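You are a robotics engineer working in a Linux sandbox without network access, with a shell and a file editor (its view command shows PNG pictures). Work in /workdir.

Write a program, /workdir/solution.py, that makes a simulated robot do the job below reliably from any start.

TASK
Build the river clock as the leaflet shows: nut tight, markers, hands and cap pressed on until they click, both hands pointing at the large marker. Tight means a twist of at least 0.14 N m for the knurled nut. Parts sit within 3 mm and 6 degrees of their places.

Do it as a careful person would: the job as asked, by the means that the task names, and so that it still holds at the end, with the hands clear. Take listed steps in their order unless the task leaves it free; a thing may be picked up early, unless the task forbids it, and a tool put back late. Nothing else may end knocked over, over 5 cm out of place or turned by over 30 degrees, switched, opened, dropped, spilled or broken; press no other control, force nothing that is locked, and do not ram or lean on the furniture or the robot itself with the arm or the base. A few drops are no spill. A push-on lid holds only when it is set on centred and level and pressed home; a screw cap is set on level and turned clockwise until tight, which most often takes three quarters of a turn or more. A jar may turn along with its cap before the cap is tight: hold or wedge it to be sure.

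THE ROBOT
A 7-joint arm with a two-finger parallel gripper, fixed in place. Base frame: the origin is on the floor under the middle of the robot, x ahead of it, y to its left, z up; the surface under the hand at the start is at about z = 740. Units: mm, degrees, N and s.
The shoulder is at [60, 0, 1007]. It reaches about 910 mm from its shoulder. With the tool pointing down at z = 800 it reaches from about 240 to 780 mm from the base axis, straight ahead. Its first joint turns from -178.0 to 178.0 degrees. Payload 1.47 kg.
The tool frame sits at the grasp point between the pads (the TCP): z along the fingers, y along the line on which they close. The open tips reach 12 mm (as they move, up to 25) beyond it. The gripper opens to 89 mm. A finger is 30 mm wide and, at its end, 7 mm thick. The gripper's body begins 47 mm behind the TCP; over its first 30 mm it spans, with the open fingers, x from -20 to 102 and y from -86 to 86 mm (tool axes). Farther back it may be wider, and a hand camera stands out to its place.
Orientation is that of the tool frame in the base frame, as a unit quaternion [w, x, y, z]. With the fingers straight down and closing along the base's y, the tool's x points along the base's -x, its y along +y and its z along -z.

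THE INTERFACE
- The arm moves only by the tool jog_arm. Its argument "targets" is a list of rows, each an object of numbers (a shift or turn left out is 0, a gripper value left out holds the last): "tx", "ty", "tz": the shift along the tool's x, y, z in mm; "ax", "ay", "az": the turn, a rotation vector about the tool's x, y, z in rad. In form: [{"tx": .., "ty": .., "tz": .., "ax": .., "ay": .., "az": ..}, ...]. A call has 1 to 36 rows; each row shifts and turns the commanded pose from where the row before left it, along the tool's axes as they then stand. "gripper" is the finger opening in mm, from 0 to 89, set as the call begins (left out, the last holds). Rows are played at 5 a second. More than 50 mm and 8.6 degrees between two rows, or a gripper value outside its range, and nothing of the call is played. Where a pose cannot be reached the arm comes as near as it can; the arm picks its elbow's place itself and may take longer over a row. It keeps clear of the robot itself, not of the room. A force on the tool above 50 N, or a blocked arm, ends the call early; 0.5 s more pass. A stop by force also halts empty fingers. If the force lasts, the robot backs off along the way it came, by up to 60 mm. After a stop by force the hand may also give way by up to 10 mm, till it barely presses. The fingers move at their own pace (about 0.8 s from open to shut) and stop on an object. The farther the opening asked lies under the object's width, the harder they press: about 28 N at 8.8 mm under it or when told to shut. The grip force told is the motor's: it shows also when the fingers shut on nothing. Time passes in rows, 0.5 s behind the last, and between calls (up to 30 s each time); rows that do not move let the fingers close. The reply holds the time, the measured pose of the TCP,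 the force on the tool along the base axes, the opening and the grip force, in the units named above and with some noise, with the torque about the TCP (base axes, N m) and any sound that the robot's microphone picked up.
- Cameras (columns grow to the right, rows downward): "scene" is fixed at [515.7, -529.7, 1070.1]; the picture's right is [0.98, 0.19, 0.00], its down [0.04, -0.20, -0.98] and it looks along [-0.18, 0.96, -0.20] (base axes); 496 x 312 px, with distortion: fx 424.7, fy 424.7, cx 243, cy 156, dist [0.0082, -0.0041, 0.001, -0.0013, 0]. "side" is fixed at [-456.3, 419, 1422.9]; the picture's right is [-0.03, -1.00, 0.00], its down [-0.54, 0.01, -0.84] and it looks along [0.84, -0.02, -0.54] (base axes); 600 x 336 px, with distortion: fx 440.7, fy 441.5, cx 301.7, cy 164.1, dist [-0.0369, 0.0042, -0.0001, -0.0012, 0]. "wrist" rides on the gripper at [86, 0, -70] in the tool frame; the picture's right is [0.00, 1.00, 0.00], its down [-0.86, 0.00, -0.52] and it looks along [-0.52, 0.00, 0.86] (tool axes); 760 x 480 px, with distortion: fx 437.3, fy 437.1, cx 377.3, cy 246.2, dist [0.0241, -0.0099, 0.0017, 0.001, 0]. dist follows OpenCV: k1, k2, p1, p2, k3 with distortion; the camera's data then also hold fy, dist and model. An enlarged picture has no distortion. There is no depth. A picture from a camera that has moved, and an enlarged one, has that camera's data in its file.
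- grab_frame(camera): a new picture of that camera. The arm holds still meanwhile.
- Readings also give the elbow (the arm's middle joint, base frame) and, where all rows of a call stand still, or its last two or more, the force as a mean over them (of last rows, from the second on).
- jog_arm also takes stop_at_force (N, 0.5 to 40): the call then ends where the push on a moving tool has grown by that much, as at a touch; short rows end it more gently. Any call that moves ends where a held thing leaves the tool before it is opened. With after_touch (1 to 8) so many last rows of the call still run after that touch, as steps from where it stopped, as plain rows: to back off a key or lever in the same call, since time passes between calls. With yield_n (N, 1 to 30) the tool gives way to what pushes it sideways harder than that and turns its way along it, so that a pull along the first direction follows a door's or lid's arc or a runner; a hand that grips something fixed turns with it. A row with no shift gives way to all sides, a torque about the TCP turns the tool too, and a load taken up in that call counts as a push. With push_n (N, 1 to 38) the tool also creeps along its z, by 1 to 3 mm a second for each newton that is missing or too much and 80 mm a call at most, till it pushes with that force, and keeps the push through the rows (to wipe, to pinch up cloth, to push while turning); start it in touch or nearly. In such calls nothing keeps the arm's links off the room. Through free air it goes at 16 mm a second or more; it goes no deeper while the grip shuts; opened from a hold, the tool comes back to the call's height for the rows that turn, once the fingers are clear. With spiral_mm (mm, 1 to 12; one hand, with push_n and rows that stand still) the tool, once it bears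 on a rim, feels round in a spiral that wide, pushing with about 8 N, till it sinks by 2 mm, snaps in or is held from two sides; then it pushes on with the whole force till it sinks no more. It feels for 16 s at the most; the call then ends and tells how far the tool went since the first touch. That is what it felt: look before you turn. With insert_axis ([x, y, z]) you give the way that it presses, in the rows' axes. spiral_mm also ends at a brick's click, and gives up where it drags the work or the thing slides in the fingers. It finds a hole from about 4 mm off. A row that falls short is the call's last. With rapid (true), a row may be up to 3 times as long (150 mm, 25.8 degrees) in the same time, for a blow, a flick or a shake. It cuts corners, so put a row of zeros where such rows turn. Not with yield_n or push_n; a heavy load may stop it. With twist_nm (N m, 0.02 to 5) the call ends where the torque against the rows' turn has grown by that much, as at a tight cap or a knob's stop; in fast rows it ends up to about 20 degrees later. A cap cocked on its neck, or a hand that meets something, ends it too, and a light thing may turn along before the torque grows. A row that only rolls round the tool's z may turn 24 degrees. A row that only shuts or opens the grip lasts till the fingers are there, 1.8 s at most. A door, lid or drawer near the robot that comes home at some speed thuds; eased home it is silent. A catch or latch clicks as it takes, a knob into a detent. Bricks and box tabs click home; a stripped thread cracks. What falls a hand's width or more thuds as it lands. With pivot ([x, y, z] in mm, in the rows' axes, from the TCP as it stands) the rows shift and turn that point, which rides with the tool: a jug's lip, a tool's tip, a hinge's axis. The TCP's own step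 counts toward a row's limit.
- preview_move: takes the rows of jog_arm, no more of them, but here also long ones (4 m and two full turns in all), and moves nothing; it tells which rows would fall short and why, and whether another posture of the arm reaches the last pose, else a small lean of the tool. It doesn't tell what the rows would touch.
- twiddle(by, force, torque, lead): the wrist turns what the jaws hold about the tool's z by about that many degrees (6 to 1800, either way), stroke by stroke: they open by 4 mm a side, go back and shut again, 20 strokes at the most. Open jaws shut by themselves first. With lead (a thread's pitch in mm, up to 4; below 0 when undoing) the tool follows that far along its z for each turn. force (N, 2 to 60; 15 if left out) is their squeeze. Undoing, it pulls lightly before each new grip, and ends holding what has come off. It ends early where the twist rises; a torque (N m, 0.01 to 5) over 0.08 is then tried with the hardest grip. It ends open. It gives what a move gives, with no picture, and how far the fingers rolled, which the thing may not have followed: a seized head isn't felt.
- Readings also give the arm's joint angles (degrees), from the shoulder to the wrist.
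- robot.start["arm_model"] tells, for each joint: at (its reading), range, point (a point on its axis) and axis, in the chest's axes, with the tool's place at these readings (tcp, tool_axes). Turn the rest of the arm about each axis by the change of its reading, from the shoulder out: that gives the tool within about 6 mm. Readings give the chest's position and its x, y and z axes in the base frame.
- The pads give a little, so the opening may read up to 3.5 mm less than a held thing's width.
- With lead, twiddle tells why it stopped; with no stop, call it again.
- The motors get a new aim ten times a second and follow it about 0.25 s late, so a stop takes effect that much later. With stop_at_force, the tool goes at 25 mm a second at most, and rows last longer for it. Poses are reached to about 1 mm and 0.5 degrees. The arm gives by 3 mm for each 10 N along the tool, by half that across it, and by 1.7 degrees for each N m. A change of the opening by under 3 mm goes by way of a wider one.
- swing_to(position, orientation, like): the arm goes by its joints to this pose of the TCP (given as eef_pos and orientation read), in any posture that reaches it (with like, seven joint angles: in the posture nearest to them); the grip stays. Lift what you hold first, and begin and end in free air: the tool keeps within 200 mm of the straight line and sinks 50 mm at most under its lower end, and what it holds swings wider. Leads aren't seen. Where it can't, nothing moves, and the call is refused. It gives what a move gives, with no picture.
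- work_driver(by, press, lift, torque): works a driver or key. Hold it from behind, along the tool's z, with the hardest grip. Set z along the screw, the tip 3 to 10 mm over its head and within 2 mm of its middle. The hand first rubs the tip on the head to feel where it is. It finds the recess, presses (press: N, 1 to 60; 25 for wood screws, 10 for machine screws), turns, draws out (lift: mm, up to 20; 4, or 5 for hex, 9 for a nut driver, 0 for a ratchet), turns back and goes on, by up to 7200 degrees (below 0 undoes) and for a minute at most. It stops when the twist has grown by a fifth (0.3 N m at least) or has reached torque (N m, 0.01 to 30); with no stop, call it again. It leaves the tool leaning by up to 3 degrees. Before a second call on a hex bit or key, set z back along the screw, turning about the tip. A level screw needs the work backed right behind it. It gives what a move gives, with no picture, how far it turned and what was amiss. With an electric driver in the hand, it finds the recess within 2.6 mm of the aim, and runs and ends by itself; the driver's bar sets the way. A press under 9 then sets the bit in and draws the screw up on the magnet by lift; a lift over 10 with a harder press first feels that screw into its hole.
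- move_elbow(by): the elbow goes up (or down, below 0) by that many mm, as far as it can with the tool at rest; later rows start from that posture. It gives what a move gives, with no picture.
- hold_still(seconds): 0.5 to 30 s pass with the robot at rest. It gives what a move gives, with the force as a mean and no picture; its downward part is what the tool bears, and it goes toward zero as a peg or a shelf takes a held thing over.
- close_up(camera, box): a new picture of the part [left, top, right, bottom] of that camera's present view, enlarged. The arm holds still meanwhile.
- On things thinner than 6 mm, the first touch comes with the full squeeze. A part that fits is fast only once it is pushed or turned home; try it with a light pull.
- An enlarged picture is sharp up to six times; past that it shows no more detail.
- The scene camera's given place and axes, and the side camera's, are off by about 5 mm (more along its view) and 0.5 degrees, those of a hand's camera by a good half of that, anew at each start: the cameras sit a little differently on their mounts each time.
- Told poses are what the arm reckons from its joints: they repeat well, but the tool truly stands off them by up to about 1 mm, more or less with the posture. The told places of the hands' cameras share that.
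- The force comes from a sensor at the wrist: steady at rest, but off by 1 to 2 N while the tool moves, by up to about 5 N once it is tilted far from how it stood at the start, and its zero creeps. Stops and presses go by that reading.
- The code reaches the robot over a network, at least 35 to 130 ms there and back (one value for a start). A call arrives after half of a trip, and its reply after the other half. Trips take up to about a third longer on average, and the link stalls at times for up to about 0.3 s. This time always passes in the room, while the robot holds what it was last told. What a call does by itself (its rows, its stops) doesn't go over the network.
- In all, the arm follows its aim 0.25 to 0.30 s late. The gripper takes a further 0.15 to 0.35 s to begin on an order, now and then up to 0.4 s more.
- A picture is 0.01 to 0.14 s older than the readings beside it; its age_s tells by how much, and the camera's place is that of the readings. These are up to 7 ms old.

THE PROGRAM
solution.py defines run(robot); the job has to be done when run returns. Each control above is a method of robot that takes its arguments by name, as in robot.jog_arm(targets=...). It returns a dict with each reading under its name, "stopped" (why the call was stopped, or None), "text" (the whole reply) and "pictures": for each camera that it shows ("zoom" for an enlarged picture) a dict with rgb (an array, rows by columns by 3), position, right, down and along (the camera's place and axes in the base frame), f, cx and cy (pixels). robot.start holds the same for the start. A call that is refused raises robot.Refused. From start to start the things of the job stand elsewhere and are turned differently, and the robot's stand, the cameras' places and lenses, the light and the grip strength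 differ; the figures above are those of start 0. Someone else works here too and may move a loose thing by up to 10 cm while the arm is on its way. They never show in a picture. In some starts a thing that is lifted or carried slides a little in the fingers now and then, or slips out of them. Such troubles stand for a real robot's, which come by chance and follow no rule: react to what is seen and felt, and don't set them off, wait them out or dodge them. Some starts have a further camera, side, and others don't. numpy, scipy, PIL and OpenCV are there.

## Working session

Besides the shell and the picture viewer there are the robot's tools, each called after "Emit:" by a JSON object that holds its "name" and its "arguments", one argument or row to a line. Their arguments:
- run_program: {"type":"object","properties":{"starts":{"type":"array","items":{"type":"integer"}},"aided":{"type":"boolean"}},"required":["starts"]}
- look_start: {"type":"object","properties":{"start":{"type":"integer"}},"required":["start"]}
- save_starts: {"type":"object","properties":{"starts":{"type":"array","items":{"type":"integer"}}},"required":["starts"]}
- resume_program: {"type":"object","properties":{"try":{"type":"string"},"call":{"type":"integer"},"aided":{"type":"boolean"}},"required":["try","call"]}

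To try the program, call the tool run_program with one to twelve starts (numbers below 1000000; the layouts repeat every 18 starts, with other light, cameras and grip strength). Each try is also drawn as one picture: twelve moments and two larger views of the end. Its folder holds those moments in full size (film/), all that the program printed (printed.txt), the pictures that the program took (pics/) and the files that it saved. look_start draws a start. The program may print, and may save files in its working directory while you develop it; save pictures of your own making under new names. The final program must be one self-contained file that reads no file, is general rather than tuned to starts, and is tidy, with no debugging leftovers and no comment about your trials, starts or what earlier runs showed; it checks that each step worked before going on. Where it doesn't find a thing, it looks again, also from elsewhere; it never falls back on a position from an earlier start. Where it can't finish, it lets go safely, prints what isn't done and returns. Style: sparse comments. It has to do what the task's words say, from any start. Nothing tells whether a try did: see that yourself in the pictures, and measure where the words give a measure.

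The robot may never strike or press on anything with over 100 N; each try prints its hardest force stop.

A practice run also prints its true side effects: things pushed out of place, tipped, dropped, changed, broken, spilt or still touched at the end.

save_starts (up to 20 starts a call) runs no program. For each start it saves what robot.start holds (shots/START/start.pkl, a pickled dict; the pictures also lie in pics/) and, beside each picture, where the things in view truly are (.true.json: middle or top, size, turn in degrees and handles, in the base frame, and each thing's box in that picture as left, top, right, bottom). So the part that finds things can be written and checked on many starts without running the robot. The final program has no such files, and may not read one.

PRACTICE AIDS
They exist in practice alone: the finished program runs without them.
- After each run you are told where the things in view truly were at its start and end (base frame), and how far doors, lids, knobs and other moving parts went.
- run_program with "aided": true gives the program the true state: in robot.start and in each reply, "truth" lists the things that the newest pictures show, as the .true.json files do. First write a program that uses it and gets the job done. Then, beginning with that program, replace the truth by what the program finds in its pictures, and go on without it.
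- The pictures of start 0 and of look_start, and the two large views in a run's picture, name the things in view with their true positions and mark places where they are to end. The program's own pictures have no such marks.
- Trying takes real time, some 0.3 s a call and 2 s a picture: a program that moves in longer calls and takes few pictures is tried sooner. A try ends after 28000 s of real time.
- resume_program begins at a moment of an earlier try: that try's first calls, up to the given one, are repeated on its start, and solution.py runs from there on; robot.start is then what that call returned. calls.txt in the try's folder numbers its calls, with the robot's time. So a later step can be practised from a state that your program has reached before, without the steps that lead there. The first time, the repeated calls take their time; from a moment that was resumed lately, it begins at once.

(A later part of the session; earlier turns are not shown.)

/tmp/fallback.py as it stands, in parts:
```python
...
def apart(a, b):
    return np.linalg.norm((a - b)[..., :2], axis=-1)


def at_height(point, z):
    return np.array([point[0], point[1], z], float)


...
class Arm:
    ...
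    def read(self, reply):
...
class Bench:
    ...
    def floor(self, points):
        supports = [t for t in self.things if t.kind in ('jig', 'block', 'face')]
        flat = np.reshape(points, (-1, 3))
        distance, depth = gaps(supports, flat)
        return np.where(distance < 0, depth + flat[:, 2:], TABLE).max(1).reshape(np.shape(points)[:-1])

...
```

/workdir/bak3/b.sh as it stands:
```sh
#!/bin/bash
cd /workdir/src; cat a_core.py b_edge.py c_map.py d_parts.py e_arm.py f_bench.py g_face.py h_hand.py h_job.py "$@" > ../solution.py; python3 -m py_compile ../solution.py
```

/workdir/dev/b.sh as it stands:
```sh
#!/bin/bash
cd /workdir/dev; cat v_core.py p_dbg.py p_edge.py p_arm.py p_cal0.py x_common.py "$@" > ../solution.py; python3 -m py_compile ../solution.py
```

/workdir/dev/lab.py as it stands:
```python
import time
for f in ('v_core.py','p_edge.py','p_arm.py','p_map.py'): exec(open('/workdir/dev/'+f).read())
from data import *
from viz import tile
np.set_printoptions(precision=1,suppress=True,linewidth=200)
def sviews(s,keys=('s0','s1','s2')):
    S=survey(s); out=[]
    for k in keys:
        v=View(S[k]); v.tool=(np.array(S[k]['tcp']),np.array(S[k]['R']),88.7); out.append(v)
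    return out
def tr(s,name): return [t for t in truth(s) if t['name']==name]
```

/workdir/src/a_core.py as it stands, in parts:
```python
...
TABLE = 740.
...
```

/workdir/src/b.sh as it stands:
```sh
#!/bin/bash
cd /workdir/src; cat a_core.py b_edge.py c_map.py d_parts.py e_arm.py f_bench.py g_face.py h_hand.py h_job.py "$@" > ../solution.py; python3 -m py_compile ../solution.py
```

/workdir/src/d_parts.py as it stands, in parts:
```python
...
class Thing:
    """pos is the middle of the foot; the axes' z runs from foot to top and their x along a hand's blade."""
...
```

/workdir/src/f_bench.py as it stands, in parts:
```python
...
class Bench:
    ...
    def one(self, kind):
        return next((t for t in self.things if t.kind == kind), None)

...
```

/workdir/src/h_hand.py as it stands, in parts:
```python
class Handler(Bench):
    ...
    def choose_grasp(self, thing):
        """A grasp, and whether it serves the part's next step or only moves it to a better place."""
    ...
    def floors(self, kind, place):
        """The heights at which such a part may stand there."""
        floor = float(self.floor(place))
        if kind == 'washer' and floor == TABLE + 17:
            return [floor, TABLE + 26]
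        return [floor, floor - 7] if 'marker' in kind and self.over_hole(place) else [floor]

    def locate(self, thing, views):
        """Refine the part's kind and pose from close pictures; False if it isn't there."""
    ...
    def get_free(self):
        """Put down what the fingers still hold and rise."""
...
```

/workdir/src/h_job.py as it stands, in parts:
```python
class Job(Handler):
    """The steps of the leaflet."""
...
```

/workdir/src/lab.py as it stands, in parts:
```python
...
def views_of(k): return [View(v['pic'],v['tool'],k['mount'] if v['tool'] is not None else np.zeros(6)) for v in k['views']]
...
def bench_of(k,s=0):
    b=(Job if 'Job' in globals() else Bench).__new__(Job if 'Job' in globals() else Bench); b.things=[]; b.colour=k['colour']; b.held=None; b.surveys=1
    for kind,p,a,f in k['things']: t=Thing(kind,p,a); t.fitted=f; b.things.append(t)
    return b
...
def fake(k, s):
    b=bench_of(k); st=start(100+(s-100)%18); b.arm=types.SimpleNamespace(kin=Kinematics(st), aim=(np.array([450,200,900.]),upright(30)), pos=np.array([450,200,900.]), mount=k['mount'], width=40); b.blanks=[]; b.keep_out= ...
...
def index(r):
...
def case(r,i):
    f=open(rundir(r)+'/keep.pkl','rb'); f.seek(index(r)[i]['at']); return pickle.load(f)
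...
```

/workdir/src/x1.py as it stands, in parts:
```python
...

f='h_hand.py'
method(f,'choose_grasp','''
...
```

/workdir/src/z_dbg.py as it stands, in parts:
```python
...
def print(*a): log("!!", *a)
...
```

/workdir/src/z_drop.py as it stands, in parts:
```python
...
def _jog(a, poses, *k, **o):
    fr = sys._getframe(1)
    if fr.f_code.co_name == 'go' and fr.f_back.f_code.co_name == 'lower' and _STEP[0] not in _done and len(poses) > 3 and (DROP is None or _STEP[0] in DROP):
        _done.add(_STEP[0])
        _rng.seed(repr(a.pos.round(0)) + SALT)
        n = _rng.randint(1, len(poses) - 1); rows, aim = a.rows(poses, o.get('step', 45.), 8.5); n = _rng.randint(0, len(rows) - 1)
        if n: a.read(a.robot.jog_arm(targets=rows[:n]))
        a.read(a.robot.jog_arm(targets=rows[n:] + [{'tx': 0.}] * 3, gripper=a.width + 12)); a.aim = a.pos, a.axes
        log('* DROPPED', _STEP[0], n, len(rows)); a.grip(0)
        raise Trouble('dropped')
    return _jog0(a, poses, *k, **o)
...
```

```bash
cd /workdir; cat src/z_nut.py; ls runs/062_start217; cat runs/062_start217/calls.txt | sed -n 1,5p; for s in 212 219 220 221; do echo == $s; grep -B9 -A1 'fingers missed' runs/062_start$s/log.txt | cut -c1-170; grep -A40 'fingers missed' runs/062_start$s/log.txt | grep '^\* locate' | head -2; done
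```

```text
def run(robot):
    arm = Arm(robot); R = arm.robot; P, A = arm.aim
    def yaw():
        arm.look(); T = {t['name']: t for t in TRUTH['last']}
        return 'n%d' % (T['knurled nut']['yaw'] - T['clock movement']['yaw'])
    def regrip(turn=0, dz=0, dx=0, width=0, tilt=0):
        arm.grip(32); arm.roll(wrap(157 - turn - yaw_and_lean(arm.aim[1])[0] - 120) + 120); arm.move(P + dz * UP + dx * heading(157 - turn), upright(157 - turn) @ rot([1, 0, 0], tilt), rest=1); arm.jog([], rest=3); arm.zero(); arm.grip(width, rest=2)
    def cycle(tag, n=8):
        out = []
        for i in range(n):
            arm.roll(-5, rest=1); out.append('%.2f' % arm.twist)
        log('*', tag, *out, 'F', _f(arm.force), yaw())
    log('*', yaw())
    regrip(0); cycle('plain')
    regrip(120); cycle('yaw')
    regrip(120, dz=4); cycle('high')
    regrip(120, dz=-1.2); cycle('low')
    regrip(120, tilt=3); cycle('tilt')
    regrip(120)
    for i in range(6):
        arm.grip(34); arm.roll(-120, gripper=0.); a = yaw(); arm.grip(34); arm.roll(125); log('* close rolling', a)
    regrip(60, dz=10, width=13.5)
    arm.move(arm.aim[0] - 6 * UP, step=2, stop_at_force=3.)
    out = []
    for i in range(6):
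        p, a = arm.aim; arm.jog([(p, a @ rot_z(8))], push_n=30., rest=3 if i == 0 else 0); out.append('%.2f/%.0f' % (arm.twist, arm.push))
    log('* tips', *out, yaw())
    arm.aim = arm.pos, arm.axes; arm.rise(12)
    arm.grip(32)
calls.txt
film
film.png
keep.pkl
log.txt
pics
printed.txt
solution.py
1 0.1 s grab_frame
2 1.0 s jog_arm
3 4.7 s swing_to
4 4.8 s grab_frame
5 8.2 s jog_arm
== 212
 #204 360 go<go_to_look 402.5,332.9,820.4 y114.3,0.1 d 0.7,-0.2,-0.2 F -0.6,-0.2,0.0 T 0.05,-0.15,-0.01 w 39.6 0 j 57,14,-13,126,5,41,-74
 #206 363 go<go_to_look 401.4,332.8,821.1 y44.2,0.3 d 0.1,-0.4,0.5 F -0.7,-0.1,0.3 T 0.01,-0.11,-0.02 w 39.6 0 j 67,15,-23,126,9,40,-6
* locate True large marker 401.8,334.9,740.8 0.0 axis 0.0,0.0,1.0 
 #208 371 go<go_to_look 375.4,298.6,820.9 y113.4,-0.1 d -0.4,-0.5,0.3 F -0.6,0.0,0.3 T 0.06,-0.12,-0.02 w 39.6 0 j 58,7,-15,135,3,38,-72
 #210 374 go<go_to_look 375.5,299.5,820.9 y43.7,-0.3 d 0.2,0.3,0.3 F -0.5,-0.1,0.5 T 0.04,-0.07,-0.02 w 39.6 0 j 67,8,-23,135,5,38,-4
* locate True small marker 374.6,300.0,740.6 0.0 axis 0.0,0.0,1.0 
 #212 381 go<take 374.8,300.3,787.3 y43.7,-0.0 d 0.2,0.3,-0.2 F -0.1,0.1,-0.2 T 0.07,-0.07,-0.02 w 24.5 0 j 66,13,-22,136,8,32,-6
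 #213 383 feel<take 374.4,300.1,775.0 y43.7,-0.0 d -0.2,0.1,-0.2 F -0.5,0.0,0.3 T 0.02,-0.08,-0.01 w 24.5 0 j 65,15,-21,136,10,30,-7
 #214 384 grip<take 374.4,300.1,775.0 y43.7,-0.0 d -0.2,0.1,-0.2 F -0.3,-0.0,0.2 T 0.04,-0.07,-0.02 w 0.0 22 j 65,15,-21,136,10,30,-7
!! marker at 3: the fingers missed the small marker
 #215 386 grip<get_free 374.4,300.1,775.0 y43.7,-0.0 d 0.0,0.0,0.0 F -0.4,-0.2,0.3 T 0.05,-0.09,-0.01 w 10.1 0 j 65,15,-21,136,10,30,-7
* locate True small marker 293.3,245.9,756.6 180.0 axis 0.0,0.0,-1.0 
== 219
 #21 48 go<go_to_look 492.1,379.4,847.9 y-24.8,0.1 d -0.5,-0.4,0.8 F 0.3,0.2,-0.2 T -0.04,0.02,0.00 w 88.7 0 j 57,29,-18,100,10,53,60
 #23 51 go<go_to_look 490.5,390.2,847.0 y45.3,0.1 d 0.2,-0.3,-0.1 F -0.1,0.5,-0.1 T -0.07,-0.02,0.01 w 88.7 0 j 46,28,-4,99,2,53,-5
* jig 483.94,385.97,751.19 -44.87
 #25 54 go<go_to_look 755.3,30.8,867.3 y-18.4,-0.1 d 0.5,0.4,0.3 F 0.0,0.2,0.2 T -0.08,-0.02,0.01 w 68.9 0 j 12,56,-20,51,17,75,14
 #27 57 go<go_to_look 748.4,49.7,867.2 y51.2,0.1 d -0.5,0.3,0.2 F -0.2,0.6,-0.1 T -0.11,-0.05,0.01 w 68.9 0 j 8,52,-8,56,6,72,-50
* locate True movement 738.5,34.0,738.5 50.9 axis 0.0,0.0,1.0 
 #29 64 go<take 738.8,33.7,825.3 y51.2,0.1 d 0.3,-0.3,0.0 F -0.0,0.6,0.0 T -0.14,-0.05,0.00 w 68.9 0 j 8,51,-10,65,8,64,-52
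 #30 67 feel<take 739.0,33.7,769.1 y50.7,0.1 d 0.5,-0.3,0.3 F -0.4,0.0,0.2 T -0.01,-0.05,0.01 w 68.9 0 j 8,56,-9,66,8,58,-52
 #31 69 grip<take 739.0,33.7,769.2 y50.7,0.1 d 0.5,-0.3,0.4 F -0.4,0.3,0.1 T -0.02,-0.04,0.01 w 0.0 19 j 8,56,-9,66,8,58,-52
!! movement: the fingers missed the movement
 #32 70 grip<get_free 739.0,33.7,769.2 y50.7,0.1 d 0.0,0.0,0.0 F -0.4,0.2,0.2 T -0.06,-0.06,0.01 w 10.0 0 j 8,56,-9,66,8,58,-52
* locate True movement 702.8,-15.9,739.0 51.4 axis 0.0,0.0,1.0 
== 220
* seated True small marker -0.0,0.0,-0.1 yaw-90 -62.5 face -44.6 0.66 
 #264 465 go<go_to_look 572.8,403.7,898.6 y45.0,0.3 d -0.5,-0.2,0.0 F -0.2,-0.1,0.3 T 0.03,-0.05,0.00 w 80.4 0 j 33,40,8,71,-6,68,-4
* face True 555.82,385.88,769.76 -44.66 [8] 
 #266 469 go<go_to_look 659.0,-2.8,820.1 y69.6,-0.2 d -1.4,0.7,-0.4 F -0.2,-0.6,-0.3 T 0.09,-0.03,-0.01 w 40.5 0 j -5,34,6,95,-5,52,-67
 #268 472 go<go_to_look 660.8,-2.6,820.7 y-0.2,-0.0 d 0.8,-0.5,0.2 F -0.2,-0.2,-0.1 T 0.02,-0.02,-0.01 w 40.5 0 j 7,34,-8,94,6,52,-4
* locate True small marker 665.0,0.4,740.6 0.0 axis 0.0,0.0,1.0 
 #270 479 go<take 664.6,0.1,787.6 y-0.2,-0.0 d -0.4,-0.3,0.1 F -0.1,-0.1,-0.3 T 0.02,-0.06,-0.01 w 25.3 0 j 6,38,-8,94,7,48,-4
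 #271 481 feel<take 665.0,0.4,774.9 y0.3,0.1 d 0.0,-0.0,-0.3 F -0.3,0.0,-0.3 T 0.01,-0.02,0.00 w 25.3 0 j 7,40,-8,94,6,47,-4
 #272 482 grip<take 665.0,0.3,774.9 y0.3,0.1 d 0.0,-0.1,-0.3 F -0.2,-0.1,-0.1 T 0.01,-0.03,-0.01 w 0.0 16 j 7,40,-8,94,6,47,-4
!! marker at 9: the fingers missed the small marker
 #273 483 grip<get_free 665.0,0.3,774.9 y0.3,0.1 d 0.0,0.0,0.0 F -0.2,-0.1,-0.1 T 0.02,-0.05,-0.01 w 10.1 0 j 7,40,-8,94,6,47,-4
* locate True small marker 651.0,46.9,746.7 99.3 axis -0.3,1.0,0.0 
== 221
 #331 555 go<go_to_look 377.6,421.8,873.5 y-24.7,-0.0 d -0.4,-0.6,-0.0 F 0.0,-0.2,-0.1 T 0.03,-0.01,-0.01 w 49.9 0 j 48,17,5,112,-2,52,79
 #333 558 go<go_to_look 377.7,421.3,873.7 y45.0,0.1 d 0.0,0.0,0.2 F -0.2,-0.2,-0.1 T 0.04,-0.01,0.01 w 49.9 0 j 40,17,14,112,-6,52,12
* shaft 378.44,421.59,751.51 0.69 
 #335 561 go<go_to_look 681.8,234.9,819.6 y79.9,-0.1 d -0.7,-0.3,-0.7 F -0.2,0.1,-0.2 T -0.01,-0.04,0.00 w 40.2 0 j 15,48,9,71,-8,61,-55
 #337 564 go<go_to_look 685.0,233.8,820.3 y9.9,-0.2 d 0.7,-0.4,0.0 F -0.0,-0.2,-0.1 T 0.05,0.01,0.00 w 40.2 0 j 22,48,-3,70,3,62,9
* locate True minute hand 678.4,216.1,740.3 76.3 axis 0.0,0.0,1.0 
 #339 574 go<take 678.8,215.5,778.8 y8.7,0.0 d 0.4,-0.6,0.8 F -0.1,0.0,-0.4 T 0.01,0.01,0.00 w 27.3 0 j 22,49,-3,77,3,55,9
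 #340 575 feel<take 678.5,216.7,769.4 y8.7,0.0 d 0.1,0.6,0.4 F -0.1,0.1,-0.1 T -0.01,-0.02,0.00 w 27.3 0 j 22,50,-3,77,3,54,9
 #341 577 grip<take 678.5,216.8,769.4 y8.8,-0.1 d 0.1,0.7,0.4 F -0.1,-0.1,-0.1 T 0.01,0.00,-0.01 w 0.0 22 j 22,50,-4,76,3,54,9
!! minute hand: the fingers missed the minute hand
 #342 578 grip<get_free 678.6,216.8,769.4 y8.8,-0.1 d 0.1,0.0,0.0 F -0.1,-0.1,-0.2 T 0.00,-0.01,-0.01 w 10.1 0 j 22,50,-4,76,3,54,9
* locate True minute hand 730.0,235.1,740.3 90.8 axis 0.0,0.0,1.0 
```

```bash
cd /workdir; cp solution.py /tmp/dbg062.py; mkdir -p bak4; cp src/[a-h]_*.py bak4/; cd src; ./b.sh; cp ../solution.py ../solution_062.py; cd ..; for d in runs/0[2-6]*; do if ! grep -q DROPPED $d/log.txt 2>/dev/null; then cat $d/log.txt $d/printed.txt 2>/dev/null | grep -h '^!! \|^[a-z][a-z 0-9]*: ' | grep -i 'left the tool\|slipped\|slid' | sed 's/^!! //' | cut -d: -f1,2 | sed 's/ at [0-9]*//; s/the arm stopped.*/left/; s/the held thing.*/left/' | sed "s|^|${d#runs/} |"; fi; done > /tmp/slips.txt; cut -d' ' -f2- /tmp/slips.txt | sort | uniq -c | sort -rn; awk '{print $1}' /tmp/slips.txt | uniq -c | tr '\n' ' '; grep -l 'face slipped' runs/*/log.txt runs/*/printed.txt
```

```text
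      8 movement: left
      6 marker: left
      4 marker: the small marker slid in the fingers
      4 cap: left
      3 hour hand: left
      2 minute hand: the minute hand slid in the fingers
      1 nut: left
      1 movement: the movement slid in the fingers
      1 minute hand: left
      1 hour hand: the hour hand slid in the fingers
      4 034_start116       2 034_start119       2 034_start148       1 040_start201       1 042_start124       3 044_start163       3 046_start171       1 047_start176       1 048_start165       1 049_start173       1 049_start175       1 049_start180       1 049_start184       1 053_start205       1 053_start211       1 054_start204       1 062_start215       1 062_start216       4 062_start223 
```

```bash
cd /workdir; for f in $(grep -l '^!! movement: .*left the tool' runs/*/log.txt); do echo == $f; grep -m1 -B4 '^!! movement: .*left the tool' $f | cut -c1-210 | grep -v '^\* hold'; grep -m1 '^\* jig' $f;  grep -A60 '^!! movement: .*left the tool' $f | grep -m1 '^\* locate . *[a-zA-Z]* movement'; done 2>&1 | tail -70
```

```text
== runs/034_start148/log.txt
 #31 58 take<fetch 738.0,315.3,790.2 y40.3,12.0 d 0.1,0.4,0.0 F 0.3,-0.2,-0.5 T 0.03,0.04,0.01 w 55.9 28
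* took movement 737.9,314.9,768.2 yaw 40 lean 12 w 56/69
 #32 61 go<set_down 538.3,292.1,821.4 y38.9,12.3 d 121.8,16.7,34.9 F -0.4,0.1,-0.1 T 0.02,-0.05,-0.01 w 0.0 20 stopped in row 10: the held thing left the tool; the commanded pose is now the measured one
!! movement: the arm stopped on its way: stopped in row 10: the held thing left the tool; the commanded pose is now the measured one
* jig 555.29,386.10,751.22 -44.85
* locate False movement 621.7,283.6,740.0 45.1 axis 0.0,0.0,1.0 TRUE-est 4.3,-6.6,0.0 yaw -45.0 tilt 15
== runs/044_start163/log.txt
 #33 67 take<fetch 620.0,-60.2,782.9 y46.3,0.1 d -0.4,0.4,-0.2 F -0.1,0.5,-1.0 T -0.08,-0.03,-0.01 w 56.1 27 j 11,33,-19,106,15,44,-63
* took movement 620.4,-60.6,769.1 yaw 47 lean 0 w 56/69
 #34 69 go<lower 571.1,24.7,813.7 y46.3,0.1 d 193.5,-325.3,14.3 F 0.9,1.1,-0.8 T -0.12,0.07,-0.01 w 5.9 18 j 23,21,-21,118,11,42,-51 stopped in row 8: the held thing left the tool; the commanded pose is now the
!! movement: the arm stopped on its way: stopped in row 8: the held thing left the tool; the commanded pose is now the measured one
* jig 377.75,350.17,751.36 -44.97
* locate True movement 576.8,28.2,738.8 43.3 axis 0.0,0.0,1.0 TRUE-est 0.2,-0.2,1.2 yaw 43.0 tilt 0
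== runs/049_start180/log.txt
 #44 86 take<fetch 204.7,422.4,783.1 y87.7,-0.0 d 0.2,0.6,0.3 F -0.3,0.2,-0.3 T -0.03,-0.05,0.00 w 56.1 27 j 70,14,1,134,-0,32,-17
* took movement 204.5,421.8,768.8 yaw 88 lean 0 w 56/69
 #45 88 go<lower 278.7,451.2,820.6 y69.6,-0.1 d -100.3,-41.0,20.6 F 0.5,-0.6,0.0 T 0.06,0.03,0.00 w 0.0 21 j 67,18,-3,120,1,42,-6 stopped in row 7: the held thing left the tool; the commanded pose is now the me
!! movement: the arm stopped on its way: stopped in row 7: the held thing left the tool; the commanded pose is now the measured one
* jig 378.79,491.96,751.31 -45.00
* locate True movement 246.0,434.5,738.4 4.2 axis 0.0,0.0,1.0 TRUE-est -1.0,-0.5,1.6 yaw 95.0 tilt 0
== runs/049_start184/log.txt
 #33 71 take<fetch 738.0,314.1,782.2 y39.9,12.1 d -0.9,0.4,-0.1 F -0.3,-0.2,0.0 T 0.02,-0.04,-0.01 w 56.1 28 j 27,62,-6,55,11,51,-21
* took movement 738.9,313.7,768.3 yaw 40 lean 12 w 56/69
 #34 77 go<set_down 410.6,264.5,786.2 y36.9,12.2 d -0.5,-0.1,0.3 F -0.5,-0.4,0.2 T 0.05,-0.05,0.00 w 9.6 28 j 44,9,-7,146,4,13,-3 stopped in row 20: the held thing left the tool; the commanded pose is now the m
!! movement: the arm stopped on its way: stopped in row 20: the held thing left the tool; the commanded pose is now the measured one
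* jig 556.05,384.91,751.47 -45.01
* locate True movement 423.2,274.1,738.7 38.0 axis 0.0,0.0,1.0 TRUE-est -1.2,-0.1,1.3 yaw -52.0 tilt 0
== runs/062_start223/log.txt
 #35 74 take<fetch 707.8,228.2,783.1 y21.1,0.0 d 0.0,0.5,-0.1 F -0.1,-0.2,-0.1 T 0.04,-0.01,0.00 w 56.0 28 j 20,56,-2,62,2,61,-2
* took movement 707.8,227.7,769.2 yaw 21 lean 0 w 56/69
 #36 78 go<lower 485.0,315.0,800.6 y45.2,0.0 d 0.1,-0.1,0.0 F -0.1,0.1,-0.3 T -0.01,-0.03,0.01 w 9.7 28 j 33,24,4,114,-2,42,-7 stopped in row 16: the held thing left the tool; the commanded pose is now the meas
!! movement: the arm stopped on its way: stopped in row 16: the held thing left the tool; the commanded pose is now the measured one
* jig 484.62,314.80,751.48 -44.97
* locate True movement 498.3,327.1,757.0 -133.5 axis -0.1,-0.1,1.0 
```

```bash
cd /workdir/src; cat > z_w2.py <<'EOF'
DROP = ['movement']; SALT = 'e'; Job.attempts = 5
_steps = Job.steps
Job.steps = lambda b: _steps(b)[:2]
EOF
sed -i 's/n = _rng.randint(0, len(rows) - 1)/n = _rng.randint(int(LATE * len(rows)), len(rows) - 1)/' z_drop.py; echo "LATE = .45" >> z_drop.py; ./b.sh z_dbg.py z_drop.py z_w2.py
```

```text
(no output)
```

Emit:
{"name": "run_program", "arguments": {
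  "starts": [126,128,130,132,134,136,138,140],
  "aided": true
}}

```text
start 126: the program ran to its end; ended at 191 s after 91 calls; force stops 0; side effects: none; picture: runs/063_start126/film.png
truly, at the start (base frame, mm): clock movement middle [204.0, 421.0, 774.0], turned 88.0 degrees; clock face middle [233.0, 632.0, 771.0], turned -24.0 degrees; washer middle [609.0, 173.0, 767.0], turned -123.0 degrees; large hour marker middle [436.0, 348.0, 748.0], turned -147.0 degrees; small hour marker middle [392.0, 399.0, 760.0], turned 54.0 degrees; small hour marker middle [397.0, 321.0, 748.0], turned -147.0 degrees; small hour marker middle [421.0, 153.0, 748.0], turned 34.0 degrees; knurled nut middle [520.0, 394.0, 744.0], turned -71.0 degrees; hour hand middle [666.0, 359.0, 744.0], turned 59.0 degrees; minute hand middle [587.0, 335.0, 744.0], turned -46.0 degrees; center cap middle [541.0, 357.0, 745.0], turned -52.0 degrees; drying rest middle [231.0, 627.0, 752.0], turned -36.0 degrees; drilled block middle [541.0, 217.0, 753.0], turned -33.0 degrees; leaflet middle [570.0, 634.0, 873.0], turned -39.0 degrees
truly, at the end (base frame, mm): clock movement middle [379.0, 491.0, 786.0], turned 45.0 degrees; clock face middle [233.0, 632.0, 771.0], turned -24.0 degrees; washer middle [609.0, 173.0, 767.0], turned -123.0 degrees; large hour marker middle [436.0, 348.0, 748.0], turned -147.0 degrees; small hour marker middle [332.0, 329.0, 748.0], turned -5.0 degrees; small hour marker middle [397.0, 321.0, 748.0], turned -147.0 degrees; small hour marker middle [421.0, 153.0, 748.0], turned 34.0 degrees; knurled nut middle [520.0, 394.0, 744.0], turned -71.0 degrees; hour hand middle [666.0, 359.0, 744.0], turned 59.0 degrees; minute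 hand middle [587.0, 335.0, 744.0], turned -46.0 degrees; center cap middle [541.0, 357.0, 745.0], turned -52.0 degrees; leaflet middle [570.0, 634.0, 873.0], turned -39.0 degrees; drying rest middle [231.0, 627.0, 752.0], turned -36.0 degrees; drilled block middle [541.0, 217.0, 753.0], turned -33.0 degrees

start 128: the program ran to its end; ended at 158 s after 79 calls; force stops 0; side effects: none; picture: runs/063_start128/film.png
truly, at the start (base frame, mm): clock movement middle [682.0, 228.0, 774.0], turned -141.0 degrees; clock face middle [344.0, 473.0, 771.0], turned -45.0 degrees; washer middle [670.0, -24.0, 767.0], turned -133.0 degrees; large hour marker middle [507.0, 58.0, 748.0], turned 108.0 degrees; small hour marker middle [566.0, 204.0, 748.0], turned 179.0 degrees; small hour marker middle [685.0, 28.0, 748.0], turned 19.0 degrees; small hour marker middle [757.0, 151.0, 748.0], turned 22.0 degrees; knurled nut middle [609.0, 174.0, 744.0], turned -84.0 degrees; hour hand middle [723.0, 170.0, 744.0], turned -31.0 degrees; minute hand middle [810.0, 90.0, 744.0], turned -7.0 degrees; center cap middle [655.0, 85.0, 745.0], turned -156.0 degrees; drilled block middle [611.0, 31.0, 753.0], turned -43.0 degrees
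truly, at the end (base frame, mm): clock movement middle [485.0, 315.0, 786.0], turned -135.0 degrees; clock face middle [344.0, 473.0, 771.0], turned -45.0 degrees; washer middle [670.0, -24.0, 767.0], turned -133.0 degrees; large hour marker middle [507.0, 58.0, 748.0], turned 108.0 degrees; small hour marker middle [566.0, 204.0, 748.0], turned 179.0 degrees; small hour marker middle [685.0, 28.0, 748.0], turned 19.0 degrees; small hour marker middle [757.0, 151.0, 748.0], turned 22.0 degrees; knurled nut middle [609.0, 174.0, 744.0], turned -84.0 degrees; hour hand middle [723.0, 170.0, 744.0], turned -31.0 degrees; minute hand middle [810.0, 90.0, 744.0], turned -7.0 degrees; center cap middle [655.0, 85.0, 745.0], turned -156.0 degrees; leaflet middle [669.0, 484.0, 873.0], turned -46.0 degrees; drying rest middle [340.0, 469.0, 752.0], turned -57.0 degrees; drilled block middle [611.0, 31.0, 753.0], turned -43.0 degrees

start 130: the program ran to its end; ended at 170 s after 82 calls; force stops 0; side effects: none; picture: runs/063_start130/film.png
truly, at the start (base frame, mm): clock movement middle [742.0, 317.0, 774.0], turned -50.0 degrees; clock face middle [444.0, 517.0, 771.0], turned -29.0 degrees; washer middle [722.0, 70.0, 767.0], turned -135.0 degrees; large hour marker middle [638.0, 154.0, 758.0], turned -135.0 degrees; small hour marker middle [522.0, 150.0, 748.0], turned 9.0 degrees; small hour marker middle [664.0, 1.0, 748.0], turned 164.0 degrees; small hour marker middle [585.0, 62.0, 748.0], turned 106.0 degrees; knurled nut middle [491.0, 228.0, 744.0], turned -123.0 degrees; hour hand middle [758.0, 145.0, 744.0], turned -97.0 degrees; minute hand middle [826.0, 233.0, 744.0], turned -53.0 degrees; center cap middle [673.0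, 266.0, 745.0], turned -148.0 degrees; drilled block middle [665.0, 127.0, 753.0], turned -45.0 degrees
truly, at the end (base frame, mm): clock movement middle [555.0, 385.0, 786.0], turned -45.0 degrees; clock face middle [444.0, 517.0, 771.0], turned -29.0 degrees; washer middle [722.0, 70.0, 767.0], turned -135.0 degrees; large hour marker middle [638.0, 154.0, 758.0], turned -135.0 degrees; small hour marker middle [522.0, 150.0, 748.0], turned 9.0 degrees; small hour marker middle [664.0, 1.0, 748.0], turned 164.0 degrees; small hour marker middle [585.0, 62.0, 748.0], turned 106.0 degrees; knurled nut middle [491.0, 228.0, 744.0], turned -123.0 degrees; hour hand middle [758.0, 145.0, 744.0], turned -97.0 degrees; minute hand middle [826.0, 233.0, 744.0], turned -53.0 degrees; center cap middle [673.0, 266.0, 745.0], turned -148.0 degrees; leaflet middle [749.0, 555.0, 873.0], turned -47.0 degrees; drying rest middle [442.0, 512.0, 752.0], turned -41.0 degrees; drilled block middle [665.0, 127.0, 753.0], turned -45.0 degrees

start 132: the program ran to its end; ended at 139 s after 69 calls; force stops 0; side effects: none; picture: runs/063_start132/film.png
truly, at the start (base frame, mm): clock movement middle [532.0, 261.0, 774.0], turned 167.0 degrees; clock face middle [196.0, 541.0, 771.0], turned -55.0 degrees; washer middle [545.0, 35.0, 767.0], turned -135.0 degrees; large hour marker middle [374.0, 110.0, 748.0], turned 80.0 degrees; small hour marker middle [296.0, 236.0, 748.0], turned 80.0 degrees; small hour marker middle [545.0, 108.0, 748.0], turned 166.0 degrees; small hour marker middle [403.0, 38.0, 748.0], turned 25.0 degrees; knurled nut middle [463.0, 229.0, 744.0], turned -131.0 degrees; hour hand middle [592.0, 186.0, 744.0], turned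 -36.0 degrees; minute hand middle [628.0, 121.0, 744.0], turned -18.0 degrees; center cap middle [486.0, 173.0, 745.0], turned -70.0 degrees; leaflet middle [608.0, 436.0, 873.0], turned -51.0 degrees; drying rest middle [192.0, 538.0, 752.0], turned -67.0 degrees; drilled block middle [488.0, 92.0, 753.0], turned -45.0 degrees
truly, at the end (base frame, mm): clock movement middle [378.0, 350.0, 786.0], turned -136.0 degrees; clock face middle [196.0, 541.0, 771.0], turned -55.0 degrees; washer middle [545.0, 35.0, 767.0], turned -135.0 degrees; large hour marker middle [374.0, 110.0, 748.0], turned 80.0 degrees; small hour marker middle [296.0, 236.0, 748.0], turned 80.0 degrees; small hour marker middle [545.0, 108.0, 748.0], turned 166.0 degrees; small hour marker middle [403.0, 38.0, 748.0], turned 25.0 degrees; knurled nut middle [463.0, 229.0, 744.0], turned -131.0 degrees; hour hand middle [592.0, 186.0, 744.0], turned -36.0 degrees; minute hand middle [628.0, 121.0, 744.0], turned -18.0 degrees; center cap middle [486.0, 173.0, 745.0], turned -70.0 degrees; leaflet middle [608.0, 436.0, 873.0], turned -51.0 degrees; drying rest middle [192.0, 538.0, 752.0], turned -67.0 degrees; drilled block middle [488.0, 92.0, 753.0], turned -45.0 degrees

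start 134: the program ran to its end; ended at 731 s after 279 calls; force stops 0; side effects: none; picture: runs/063_start134/film.png
truly, at the start (base frame, mm): clock movement middle [531.0, 315.0, 774.0], turned 10.0 degrees; clock face middle [125.0, 541.0, 771.0], turned -54.0 degrees; washer middle [510.0, 70.0, 767.0], turned -135.0 degrees; large hour marker middle [426.0, 154.0, 758.0], turned -135.0 degrees; small hour marker middle [277.0, 280.0, 748.0], turned 121.0 degrees; small hour marker middle [540.0, 227.0, 748.0], turned 116.0 degrees; small hour marker middle [385.0, 148.0, 748.0], turned 144.0 degrees; knurled nut middle [428.0, 265.0, 744.0], turned -34.0 degrees; hour hand middle [698.0, 330.0, 744.0], turned 5.0 degrees; minute hand middle [640.0, 294.0, 744.0], turned -16.0 degrees; center cap middle [316.0, 177.0, 745.0], turned -78.0 degrees; drilled block middle [453.0, 127.0, 753.0], turned -45.0 degrees
truly, at the end (base frame, mm): clock movement middle [359.0, 389.0, 793.0], turned 26.0 degrees; clock face middle [125.0, 541.0, 771.0], turned -54.0 degrees; washer middle [510.0, 70.0, 767.0], turned -135.0 degrees; large hour marker middle [426.0, 154.0, 758.0], turned -135.0 degrees; small hour marker middle [277.0, 280.0, 748.0], turned 121.0 degrees; small hour marker middle [540.0, 227.0, 748.0], turned 116.0 degrees; small hour marker middle [385.0, 148.0, 748.0], turned 144.0 degrees; knurled nut middle [428.0, 265.0, 744.0], turned -34.0 degrees; hour hand middle [698.0, 330.0, 744.0], turned 5.0 degrees; minute hand middle [640.0, 294.0, 744.0], turned -16.0 degrees; center cap middle [316.0, 177.0, 745.0], turned -78.0 degrees; drying rest middle [120.0, 538.0, 752.0], turned -66.0 degrees

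start 136: the program ran to its end; ended at 136 s after 66 calls; force stops 0; side effects: none; picture: runs/063_start136/film.png
truly, at the start (base frame, mm): clock movement middle [434.0, 197.0, 774.0], turned 126.0 degrees; clock face middle [348.0, 566.0, 771.0], turned -60.0 degrees; washer middle [653.0, 49.0, 767.0], turned -139.0 degrees; large hour marker middle [645.0, 168.0, 748.0], turned -2.0 degrees; small hour marker middle [460.0, 126.0, 748.0], turned 139.0 degrees; small hour marker middle [732.0, 113.0, 748.0], turned 110.0 degrees; small hour marker middle [557.0, 80.0, 748.0], turned -132.0 degrees; knurled nut middle [608.0, 196.0, 744.0], turned 152.0 degrees; hour hand middle [687.0, 199.0, 744.0], turned -79.0 degrees; minute hand middle [835.0, 172.0, 744.0], turned -26.0 degrees; center cap middle [715.0, 272.0, 745.0], turned 26.0 degrees; drilled block middle [600.0, 110.0, 753.0], turned -49.0 degrees
truly, at the end (base frame, mm): clock movement middle [520.0, 350.0, 786.0], turned 135.0 degrees; clock face middle [348.0, 566.0, 771.0], turned -60.0 degrees; washer middle [653.0, 49.0, 767.0], turned -139.0 degrees; large hour marker middle [645.0, 168.0, 748.0], turned -2.0 degrees; small hour marker middle [460.0, 126.0, 748.0], turned 139.0 degrees; small hour marker middle [732.0, 113.0, 748.0], turned 110.0 degrees; small hour marker middle [557.0, 80.0, 748.0], turned -132.0 degrees; knurled nut middle [608.0, 196.0, 744.0], turned 152.0 degrees; hour hand middle [687.0, 199.0, 744.0], turned -79.0 degrees; minute hand middle [835.0, 172.0, 744.0], turned -26.0 degrees; center cap middle [715.0, 272.0, 745.0], turned 26.0 degrees; leaflet middle [699.0, 527.0, 873.0], turned -47.0 degrees; drilled block middle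 [600.0, 110.0, 753.0], turned -49.0 degrees; drying rest middle [343.0, 563.0, 752.0], turned -72.0 degrees

start 138: the program ran to its end; ended at 140 s after 69 calls; force stops 0; side effects: none; picture: runs/063_start138/film.png
truly, at the start (base frame, mm): clock movement middle [627.0, 208.0, 774.0], turned -35.0 degrees; clock face middle [234.0, 389.0, 771.0], turned -23.0 degrees; washer middle [616.0, 35.0, 767.0], turned -135.0 degrees; large hour marker middle [421.0, 139.0, 748.0], turned 139.0 degrees; small hour marker middle [578.0, 153.0, 748.0], turned -155.0 degrees; small hour marker middle [528.0, 4.0, 748.0], turned 161.0 degrees; small hour marker middle [693.0, -8.0, 748.0], turned -109.0 degrees; knurled nut middle [446.0, 182.0, 744.0], turned 53.0 degrees; hour hand middle [684.0, 169.0, 744.0], turned -56.0 degrees; minute hand middle [727.0, 231.0, 744.0], turned 1.0 degrees; center cap middle [620.0, 121.0, 745.0], turned 10.0 degrees; drilled block middle [559.0, 92.0, 753.0], turned -45.0 degrees
truly, at the end (base frame, mm): clock movement middle [449.0, 349.0, 786.0], turned -45.0 degrees; clock face middle [234.0, 389.0, 771.0], turned -23.0 degrees; washer middle [616.0, 35.0, 767.0], turned -135.0 degrees; large hour marker middle [421.0, 139.0, 748.0], turned 139.0 degrees; small hour marker middle [578.0, 153.0, 748.0], turned -155.0 degrees; small hour marker middle [528.0, 4.0, 748.0], turned 161.0 degrees; small hour marker middle [693.0, -8.0, 748.0], turned -109.0 degrees; knurled nut middle [446.0, 182.0, 744.0], turned 53.0 degrees; hour hand middle [684.0, 169.0, 744.0], turned -56.0 degrees; minute hand middle [727.0, 231.0, 744.0], turned 1.0 degrees; center cap middle [620.0, 121.0, 745.0],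 turned 10.0 degrees; leaflet middle [622.0, 511.0, 873.0], turned -38.0 degrees; drying rest middle [231.0, 384.0, 752.0], turned -35.0 degrees; drilled block middle [559.0, 92.0, 753.0], turned -45.0 degrees

start 140: the program ran to its end; ended at 162 s after 81 calls; force stops 0; side effects: none; picture: runs/063_start140/film.png
truly, at the start (base frame, mm): clock movement middle [499.0, 338.0, 774.0], turned 114.0 degrees; clock face middle [178.0, 566.0, 771.0], turned -15.0 degrees; washer middle [392.0, 68.0, 767.0], turned -133.0 degrees; large hour marker middle [401.0, 334.0, 748.0], turned -143.0 degrees; small hour marker middle [374.0, 300.0, 748.0], turned -76.0 degrees; small hour marker middle [335.0, 121.0, 758.0], turned -133.0 degrees; small hour marker middle [392.0, 216.0, 748.0], turned 99.0 degrees; knurled nut middle [339.0, 256.0, 744.0], turned -32.0 degrees; hour hand middle [637.0, 366.0, 744.0], turned 29.0 degrees; minute hand middle [592.0, 309.0, 744.0], turned -70.0 degrees; center cap middle [488.0, 261.0, 745.0], turned -142.0 degrees; drilled block middle [333.0, 123.0, 753.0], turned -43.0 degrees
truly, at the end (base frame, mm): clock movement middle [308.0, 421.0, 786.0], turned 45.0 degrees; clock face middle [178.0, 566.0, 771.0], turned -15.0 degrees; washer middle [392.0, 68.0, 767.0], turned -133.0 degrees; large hour marker middle [401.0, 334.0, 748.0], turned -143.0 degrees; small hour marker middle [374.0, 300.0, 748.0], turned -76.0 degrees; small hour marker middle [335.0, 121.0, 758.0], turned -133.0 degrees; small hour marker middle [392.0, 216.0, 748.0], turned 99.0 degrees; knurled nut middle [339.0, 256.0, 744.0], turned -32.0 degrees; hour hand middle [637.0, 366.0, 744.0], turned 29.0 degrees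; minute hand middle [592.0, 309.0, 744.0], turned -70.0 degrees; center cap middle [488.0, 261.0, 745.0], turned -142.0 degrees; leaflet middle [491.0, 600.0, 873.0], turned -46.0 degrees; drying rest middle [176.0, 561.0, 752.0], turned -27.0 degrees; drilled block middle [333.0, 123.0, 753.0], turned -43.0 degrees
```

```bash
cd /workdir; for s in 126 128 130 132 134 136 138 140; do echo == $s; grep '^\* \|^!!' runs/063_start$s/log.txt | sed -n '/DROPPED/,$p' | grep -v 'hold\|STEP OK' | cut -c1-150 | head -24; done
```

```text
== 126
* DROPPED movement 6 13
!! movement: dropped
* tilted clock movement [314.0, 467.0, 809.0] 14 [767.0, 850.0]
* locate True movement 308.2,461.0,774.6 62.3 axis 0.2,0.2,1.0 TRUE-est 5.8,6.0,-7.6 yaw 62.0 tilt 14
* took movement 314.1,467.1,827.1 yaw 61 lean 0 w 10/23
* locate True movement 371.5,248.9,738.8 40.4 axis 0.0,0.0,1.0 TRUE-est -0.5,-0.9,1.2 yaw 40.0 tilt 0
* took movement 371.5,248.9,769.1 yaw 40 lean 0 w 56/69
* lowered -0.5 
!! The clock is built.
== 128
* DROPPED movement 11 14
!! movement: dropped
* tilted clock movement [487.0, 314.0, 790.0] 9 [752.0, 828.0]
* locate True movement 489.0,308.3,755.1 -152.3 axis -0.1,0.1,1.0 TRUE-est -2.0,5.7,-3.1 yaw -62.0 tilt 9
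* took movement 486.8,313.2,808.2 yaw 100 lean 0 w 10/23
* locate True movement 430.0,129.6,739.0 35.4 axis 0.0,0.0,1.0 TRUE-est 1.0,0.4,1.0 yaw -145.0 tilt 0
* took movement 430.0,129.6,769.3 yaw 35 lean 0 w 56/69
* lowered -0.6 
!! The clock is built.
== 130
* DROPPED movement 10 12
!! movement: dropped
* locate True movement 553.9,385.3,750.7 45.0 axis 0.0,0.0,1.0 TRUE-est 0.1,0.7,1.3 yaw -45.0 tilt 0
* took movement 553.9,385.3,781.0 yaw 45 lean 0 w 56/69
* lowered -1.0 
!! The clock is built.
== 132
* DROPPED movement 9 10
!! movement: dropped
* locate True movement 379.3,349.8,750.9 45.2 axis 0.0,0.0,1.0 TRUE-est -0.3,1.2,1.1 yaw -135.0 tilt 0
* took movement 379.3,349.8,781.2 yaw 45 lean 0 w 56/69
* lowered -0.7 
!! The clock is built.
== 134
* DROPPED movement 7 13
!! movement: dropped
* locate False movement 358.5,388.3,751.1 25.0 axis 0.0,0.0,1.0 TRUE-est 0.5,0.7,6.9 yaw 26.0 tilt 1
* locate False movement 357.1,386.9,751.1 23.6 axis 0.0,0.0,1.0 TRUE-est 1.9,2.1,6.9 yaw 26.0 tilt 1
* locate False movement 357.8,388.3,751.1 25.0 axis 0.0,0.0,1.0 TRUE-est 1.2,0.7,6.9 yaw 26.0 tilt 1
* locate False movement 358.5,388.3,751.1 25.0 axis 0.0,0.0,1.0 TRUE-est 0.5,0.7,6.9 yaw 26.0 tilt 1
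* locate False movement 357.1,386.9,751.1 23.6 axis 0.0,0.0,1.0 TRUE-est 1.9,2.1,6.9 yaw 26.0 tilt 1
!! movement: no movement could be found and taken
* locate False movement 357.8,388.3,751.1 25.0 axis 0.0,0.0,1.0 TRUE-est 1.2,0.7,6.9 yaw 26.0 tilt 1
* locate False movement 358.5,388.3,751.1 25.0 axis 0.0,0.0,1.0 TRUE-est 0.5,0.7,6.9 yaw 26.0 tilt 1
* locate False movement 357.8,388.3,751.1 25.0 axis 0.0,0.0,1.0 TRUE-est 1.2,0.7,6.9 yaw 26.0 tilt 1
* locate False movement 357.8,388.3,751.1 25.0 axis 0.0,0.0,1.0 TRUE-est 1.2,0.7,6.9 yaw 26.0 tilt 1
* locate False movement 357.1,386.9,751.1 23.6 axis 0.0,0.0,1.0 TRUE-est 1.9,2.1,6.9 yaw 26.0 tilt 1
!! movement: no movement could be found and taken
* locate False movement 358.5,387.6,751.1 25.0 axis 0.0,0.0,1.0 TRUE-est 0.5,1.4,6.9 yaw 26.0 tilt 1
* locate False movement 357.1,386.9,751.1 23.6 axis 0.0,0.0,1.0 TRUE-est 1.9,2.1,6.9 yaw 26.0 tilt 1
* locate False movement 357.8,387.6,751.1 25.0 axis 0.0,0.0,1.0 TRUE-est 1.2,1.4,6.9 yaw 26.0 tilt 1
* locate False movement 358.5,388.3,751.1 25.0 axis 0.0,0.0,1.0 TRUE-est 0.5,0.7,6.9 yaw 26.0 tilt 1
* locate False movement 357.1,386.9,751.1 23.6 axis 0.0,0.0,1.0 TRUE-est 1.9,2.1,6.9 yaw 26.0 tilt 1
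!! movement: no movement could be found and taken
* locate False movement 357.8,388.9,751.1 27.7 axis 0.0,0.0,1.0 TRUE-est 1.2,0.1,6.9 yaw 26.0 tilt 1
* locate False movement 358.5,388.3,751.1 25.0 axis 0.0,0.0,1.0 TRUE-est 0.5,0.7,6.9 yaw 26.0 tilt 1
* locate False movement 357.8,388.3,751.1 25.0 axis 0.0,0.0,1.0 TRUE-est 1.2,0.7,6.9 yaw 26.0 tilt 1
* locate False movement 357.8,388.3,751.1 25.0 axis 0.0,0.0,1.0 TRUE-est 1.2,0.7,6.9 yaw 26.0 tilt 1
== 136
* DROPPED movement 9 12
!! movement: dropped
* locate True movement 520.6,349.5,750.4 45.0 axis 0.0,0.0,1.0 TRUE-est -0.6,0.5,1.6 yaw 135.0 tilt 0
* took movement 520.6,349.5,780.7 yaw 45 lean 0 w 56/69
* lowered -0.8 
!! The clock is built.
== 138
* DROPPED movement 12 14
!! movement: dropped
* locate True movement 502.4,310.1,750.6 45.1 axis 0.0,0.0,1.0 TRUE-est -0.4,-0.1,1.4 yaw -45.0 tilt 0
* took movement 502.4,310.1,780.9 yaw 45 lean 0 w 56/69
* lowered -0.7 
!! The clock is built.
== 140
* DROPPED movement 10 13
!! movement: dropped
* tilted clock movement [308.0, 421.0, 789.0] 8 [752.0, 827.0]
* locate True movement 311.3,424.1,755.3 -135.6 axis -0.1,-0.1,1.0 TRUE-est -3.3,-3.1,-3.3 yaw 44.0 tilt 8
* took movement 307.7,420.8,808.5 yaw 58 lean 0 w 10/23
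* locate True movement 484.3,346.4,738.9 26.6 axis 0.0,0.0,1.0 TRUE-est 0.7,-0.4,1.1 yaw 27.0 tilt 0
* took movement 484.3,346.4,769.2 yaw 27 lean 0 w 56/69
* lowered -0.5 
!! The clock is built.
```

```bash
cd /workdir/src; python3 - <<'EOF'
def sub(f,a,b):
    s=open(f).read(); assert s.count(a)==1,(f,a,s.count(a)); open(f,'w').write(s.replace(a,b))
sub('h_hand.py',"""            return [floor, TABLE + 26]
""","""            return [floor, TABLE + 26]
        if kind == 'movement' and apart(place, self.one('jig').pos) < 75:
            return [floor, floor + 6]
""")
EOF
cat > t39.py <<'EOF'
from lab import *
for r in ('063_start134','063_start130','063_start132','063_start136','063_start128','063_start140','063_start126'):
  I=index(r)
  for i in [i for i,k in enumerate(I) if k['name']=='locate movement'][1:4 if '134' in r else 2]:
    k=case(r,i); b=bench_of(k); V=views_of(k); t=Thing('movement',at_height(k['guess'][0],b.floor(k['guess'][0])))
    t0=time.time(); ok=b.locate(t,V); T=[x for x in k['truth'] if x['name']=='clock movement'][0]
    print(r,i,ok,t.pos,t.axes[:,2],round(t.yaw),T['centre'],T['foot_top_z'],T['tilt'],'%.1fs'%(time.time()-t0))
    if ok:
        b=fake(k,int(r[-3:])); b.things=[x for x in b.things if x.kind!='movement']+[t]; print('   ',b.choose_grasp(t))
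EOF
python3 t39.py
```

```text
063_start134 5 True [358.7 388.4 758.9] [0. 0. 1.] 26 [359.0, 389.0, 793.0] [758.0, 828.0] 1 5.4s
    (Grasp(pos=array([358.7, 388.4, 789.2]), yaw=np.float64(25.68919890362244), lean=0, width=56, opening=69, squeeze=0), True)
063_start134 7 True [358.5 388.  757.7] [0. 0. 1.] 26 [359.0, 389.0, 793.0] [758.0, 828.0] 1 5.5s
    (Grasp(pos=array([358.5, 388. , 788.1]), yaw=np.float64(26.07149217547567), lean=0, width=56, opening=69, squeeze=0), True)
063_start134 9 True [358.6 388.3 758.6] [0. 0. 1.] 26 [359.0, 389.0, 793.0] [758.0, 828.0] 1 5.5s
    (Grasp(pos=array([358.6, 388.3, 788.9]), yaw=np.float64(25.80285754030696), lean=0, width=56, opening=69, squeeze=0), True)
063_start130 4 True [419.9 277.4 738.7] [0. 0. 1.] 37 [420.0, 278.0, 774.0] [740.0, 808.0] 0 5.0s
    (Grasp(pos=array([419.9, 277.4, 769. ]), yaw=np.float64(37.04245617806462), lean=0, width=56, opening=69, squeeze=0), True)
063_start132 5 True [379.3 349.8 750.9] [0. 0. 1.] 45 [379.0, 351.0, 786.0] [752.0, 820.0] 0 5.4s
    (Grasp(pos=array([379.3, 349.8, 781.2]), yaw=np.float64(45.185223836453225), lean=0, width=56, opening=69, squeeze=0), True)
063_start136 5 True [520.6 349.5 750.4] [0. 0. 1.] 45 [520.0, 350.0, 786.0] [752.0, 820.0] 0 5.4s
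    (Grasp(pos=array([520.6, 349.5, 780.7]), yaw=np.float64(45.03706882798789), lean=0, width=56, opening=69, squeeze=0), True)
063_start128 5 True [489.  308.3 755.1] [-0.1  0.1  1. ] -152 [487.0, 314.0, 790.0] [752.0, 828.0] 9 5.6s
    (Grasp(pos=array([486.8, 313.2, 808.2]), yaw=np.float64(100.02184763921737), lean=0, width=10, opening=23, squeeze=0), False)
063_start140 5 True [311.3 424.1 755.3] [-0.1 -0.1  1. ] -136 [308.0, 421.0, 789.0] [752.0, 827.0] 8 5.6s
    (Grasp(pos=array([307.7, 420.8, 808.5]), yaw=np.float64(57.660464857515166), lean=0, width=10, opening=23, squeeze=0), False)
063_start126 7 True [308.2 461.  774.6] [0.2 0.2 1. ] 62 [314.0, 467.0, 809.0] [767.0, 850.0] 14 5.1s
    (Grasp(pos=array([314.1, 467.1, 827.1]), yaw=np.float64(60.60680954219284), lean=0, width=10, opening=23, squeeze=0), False)
```

```bash
cd /workdir/src; cat > z_w2.py <<'EOF'
DROP = ['nut', 'marker at 3', 'marker at 9', 'marker at 12', 'hour hand', 'minute hand', 'cap']; SALT = 'f'; Job.attempts = 4; LATE = .3
_p1 = Job.persist
def _p2(b, name, step):
    try: _p1(b, name, step)
    except Trouble:
        if name not in DROP[1:]: raise
        b.get_free()
Job.persist = _p2
EOF
./b.sh z_dbg.py z_drop.py z_w2.py
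```

```text
(no output)
```

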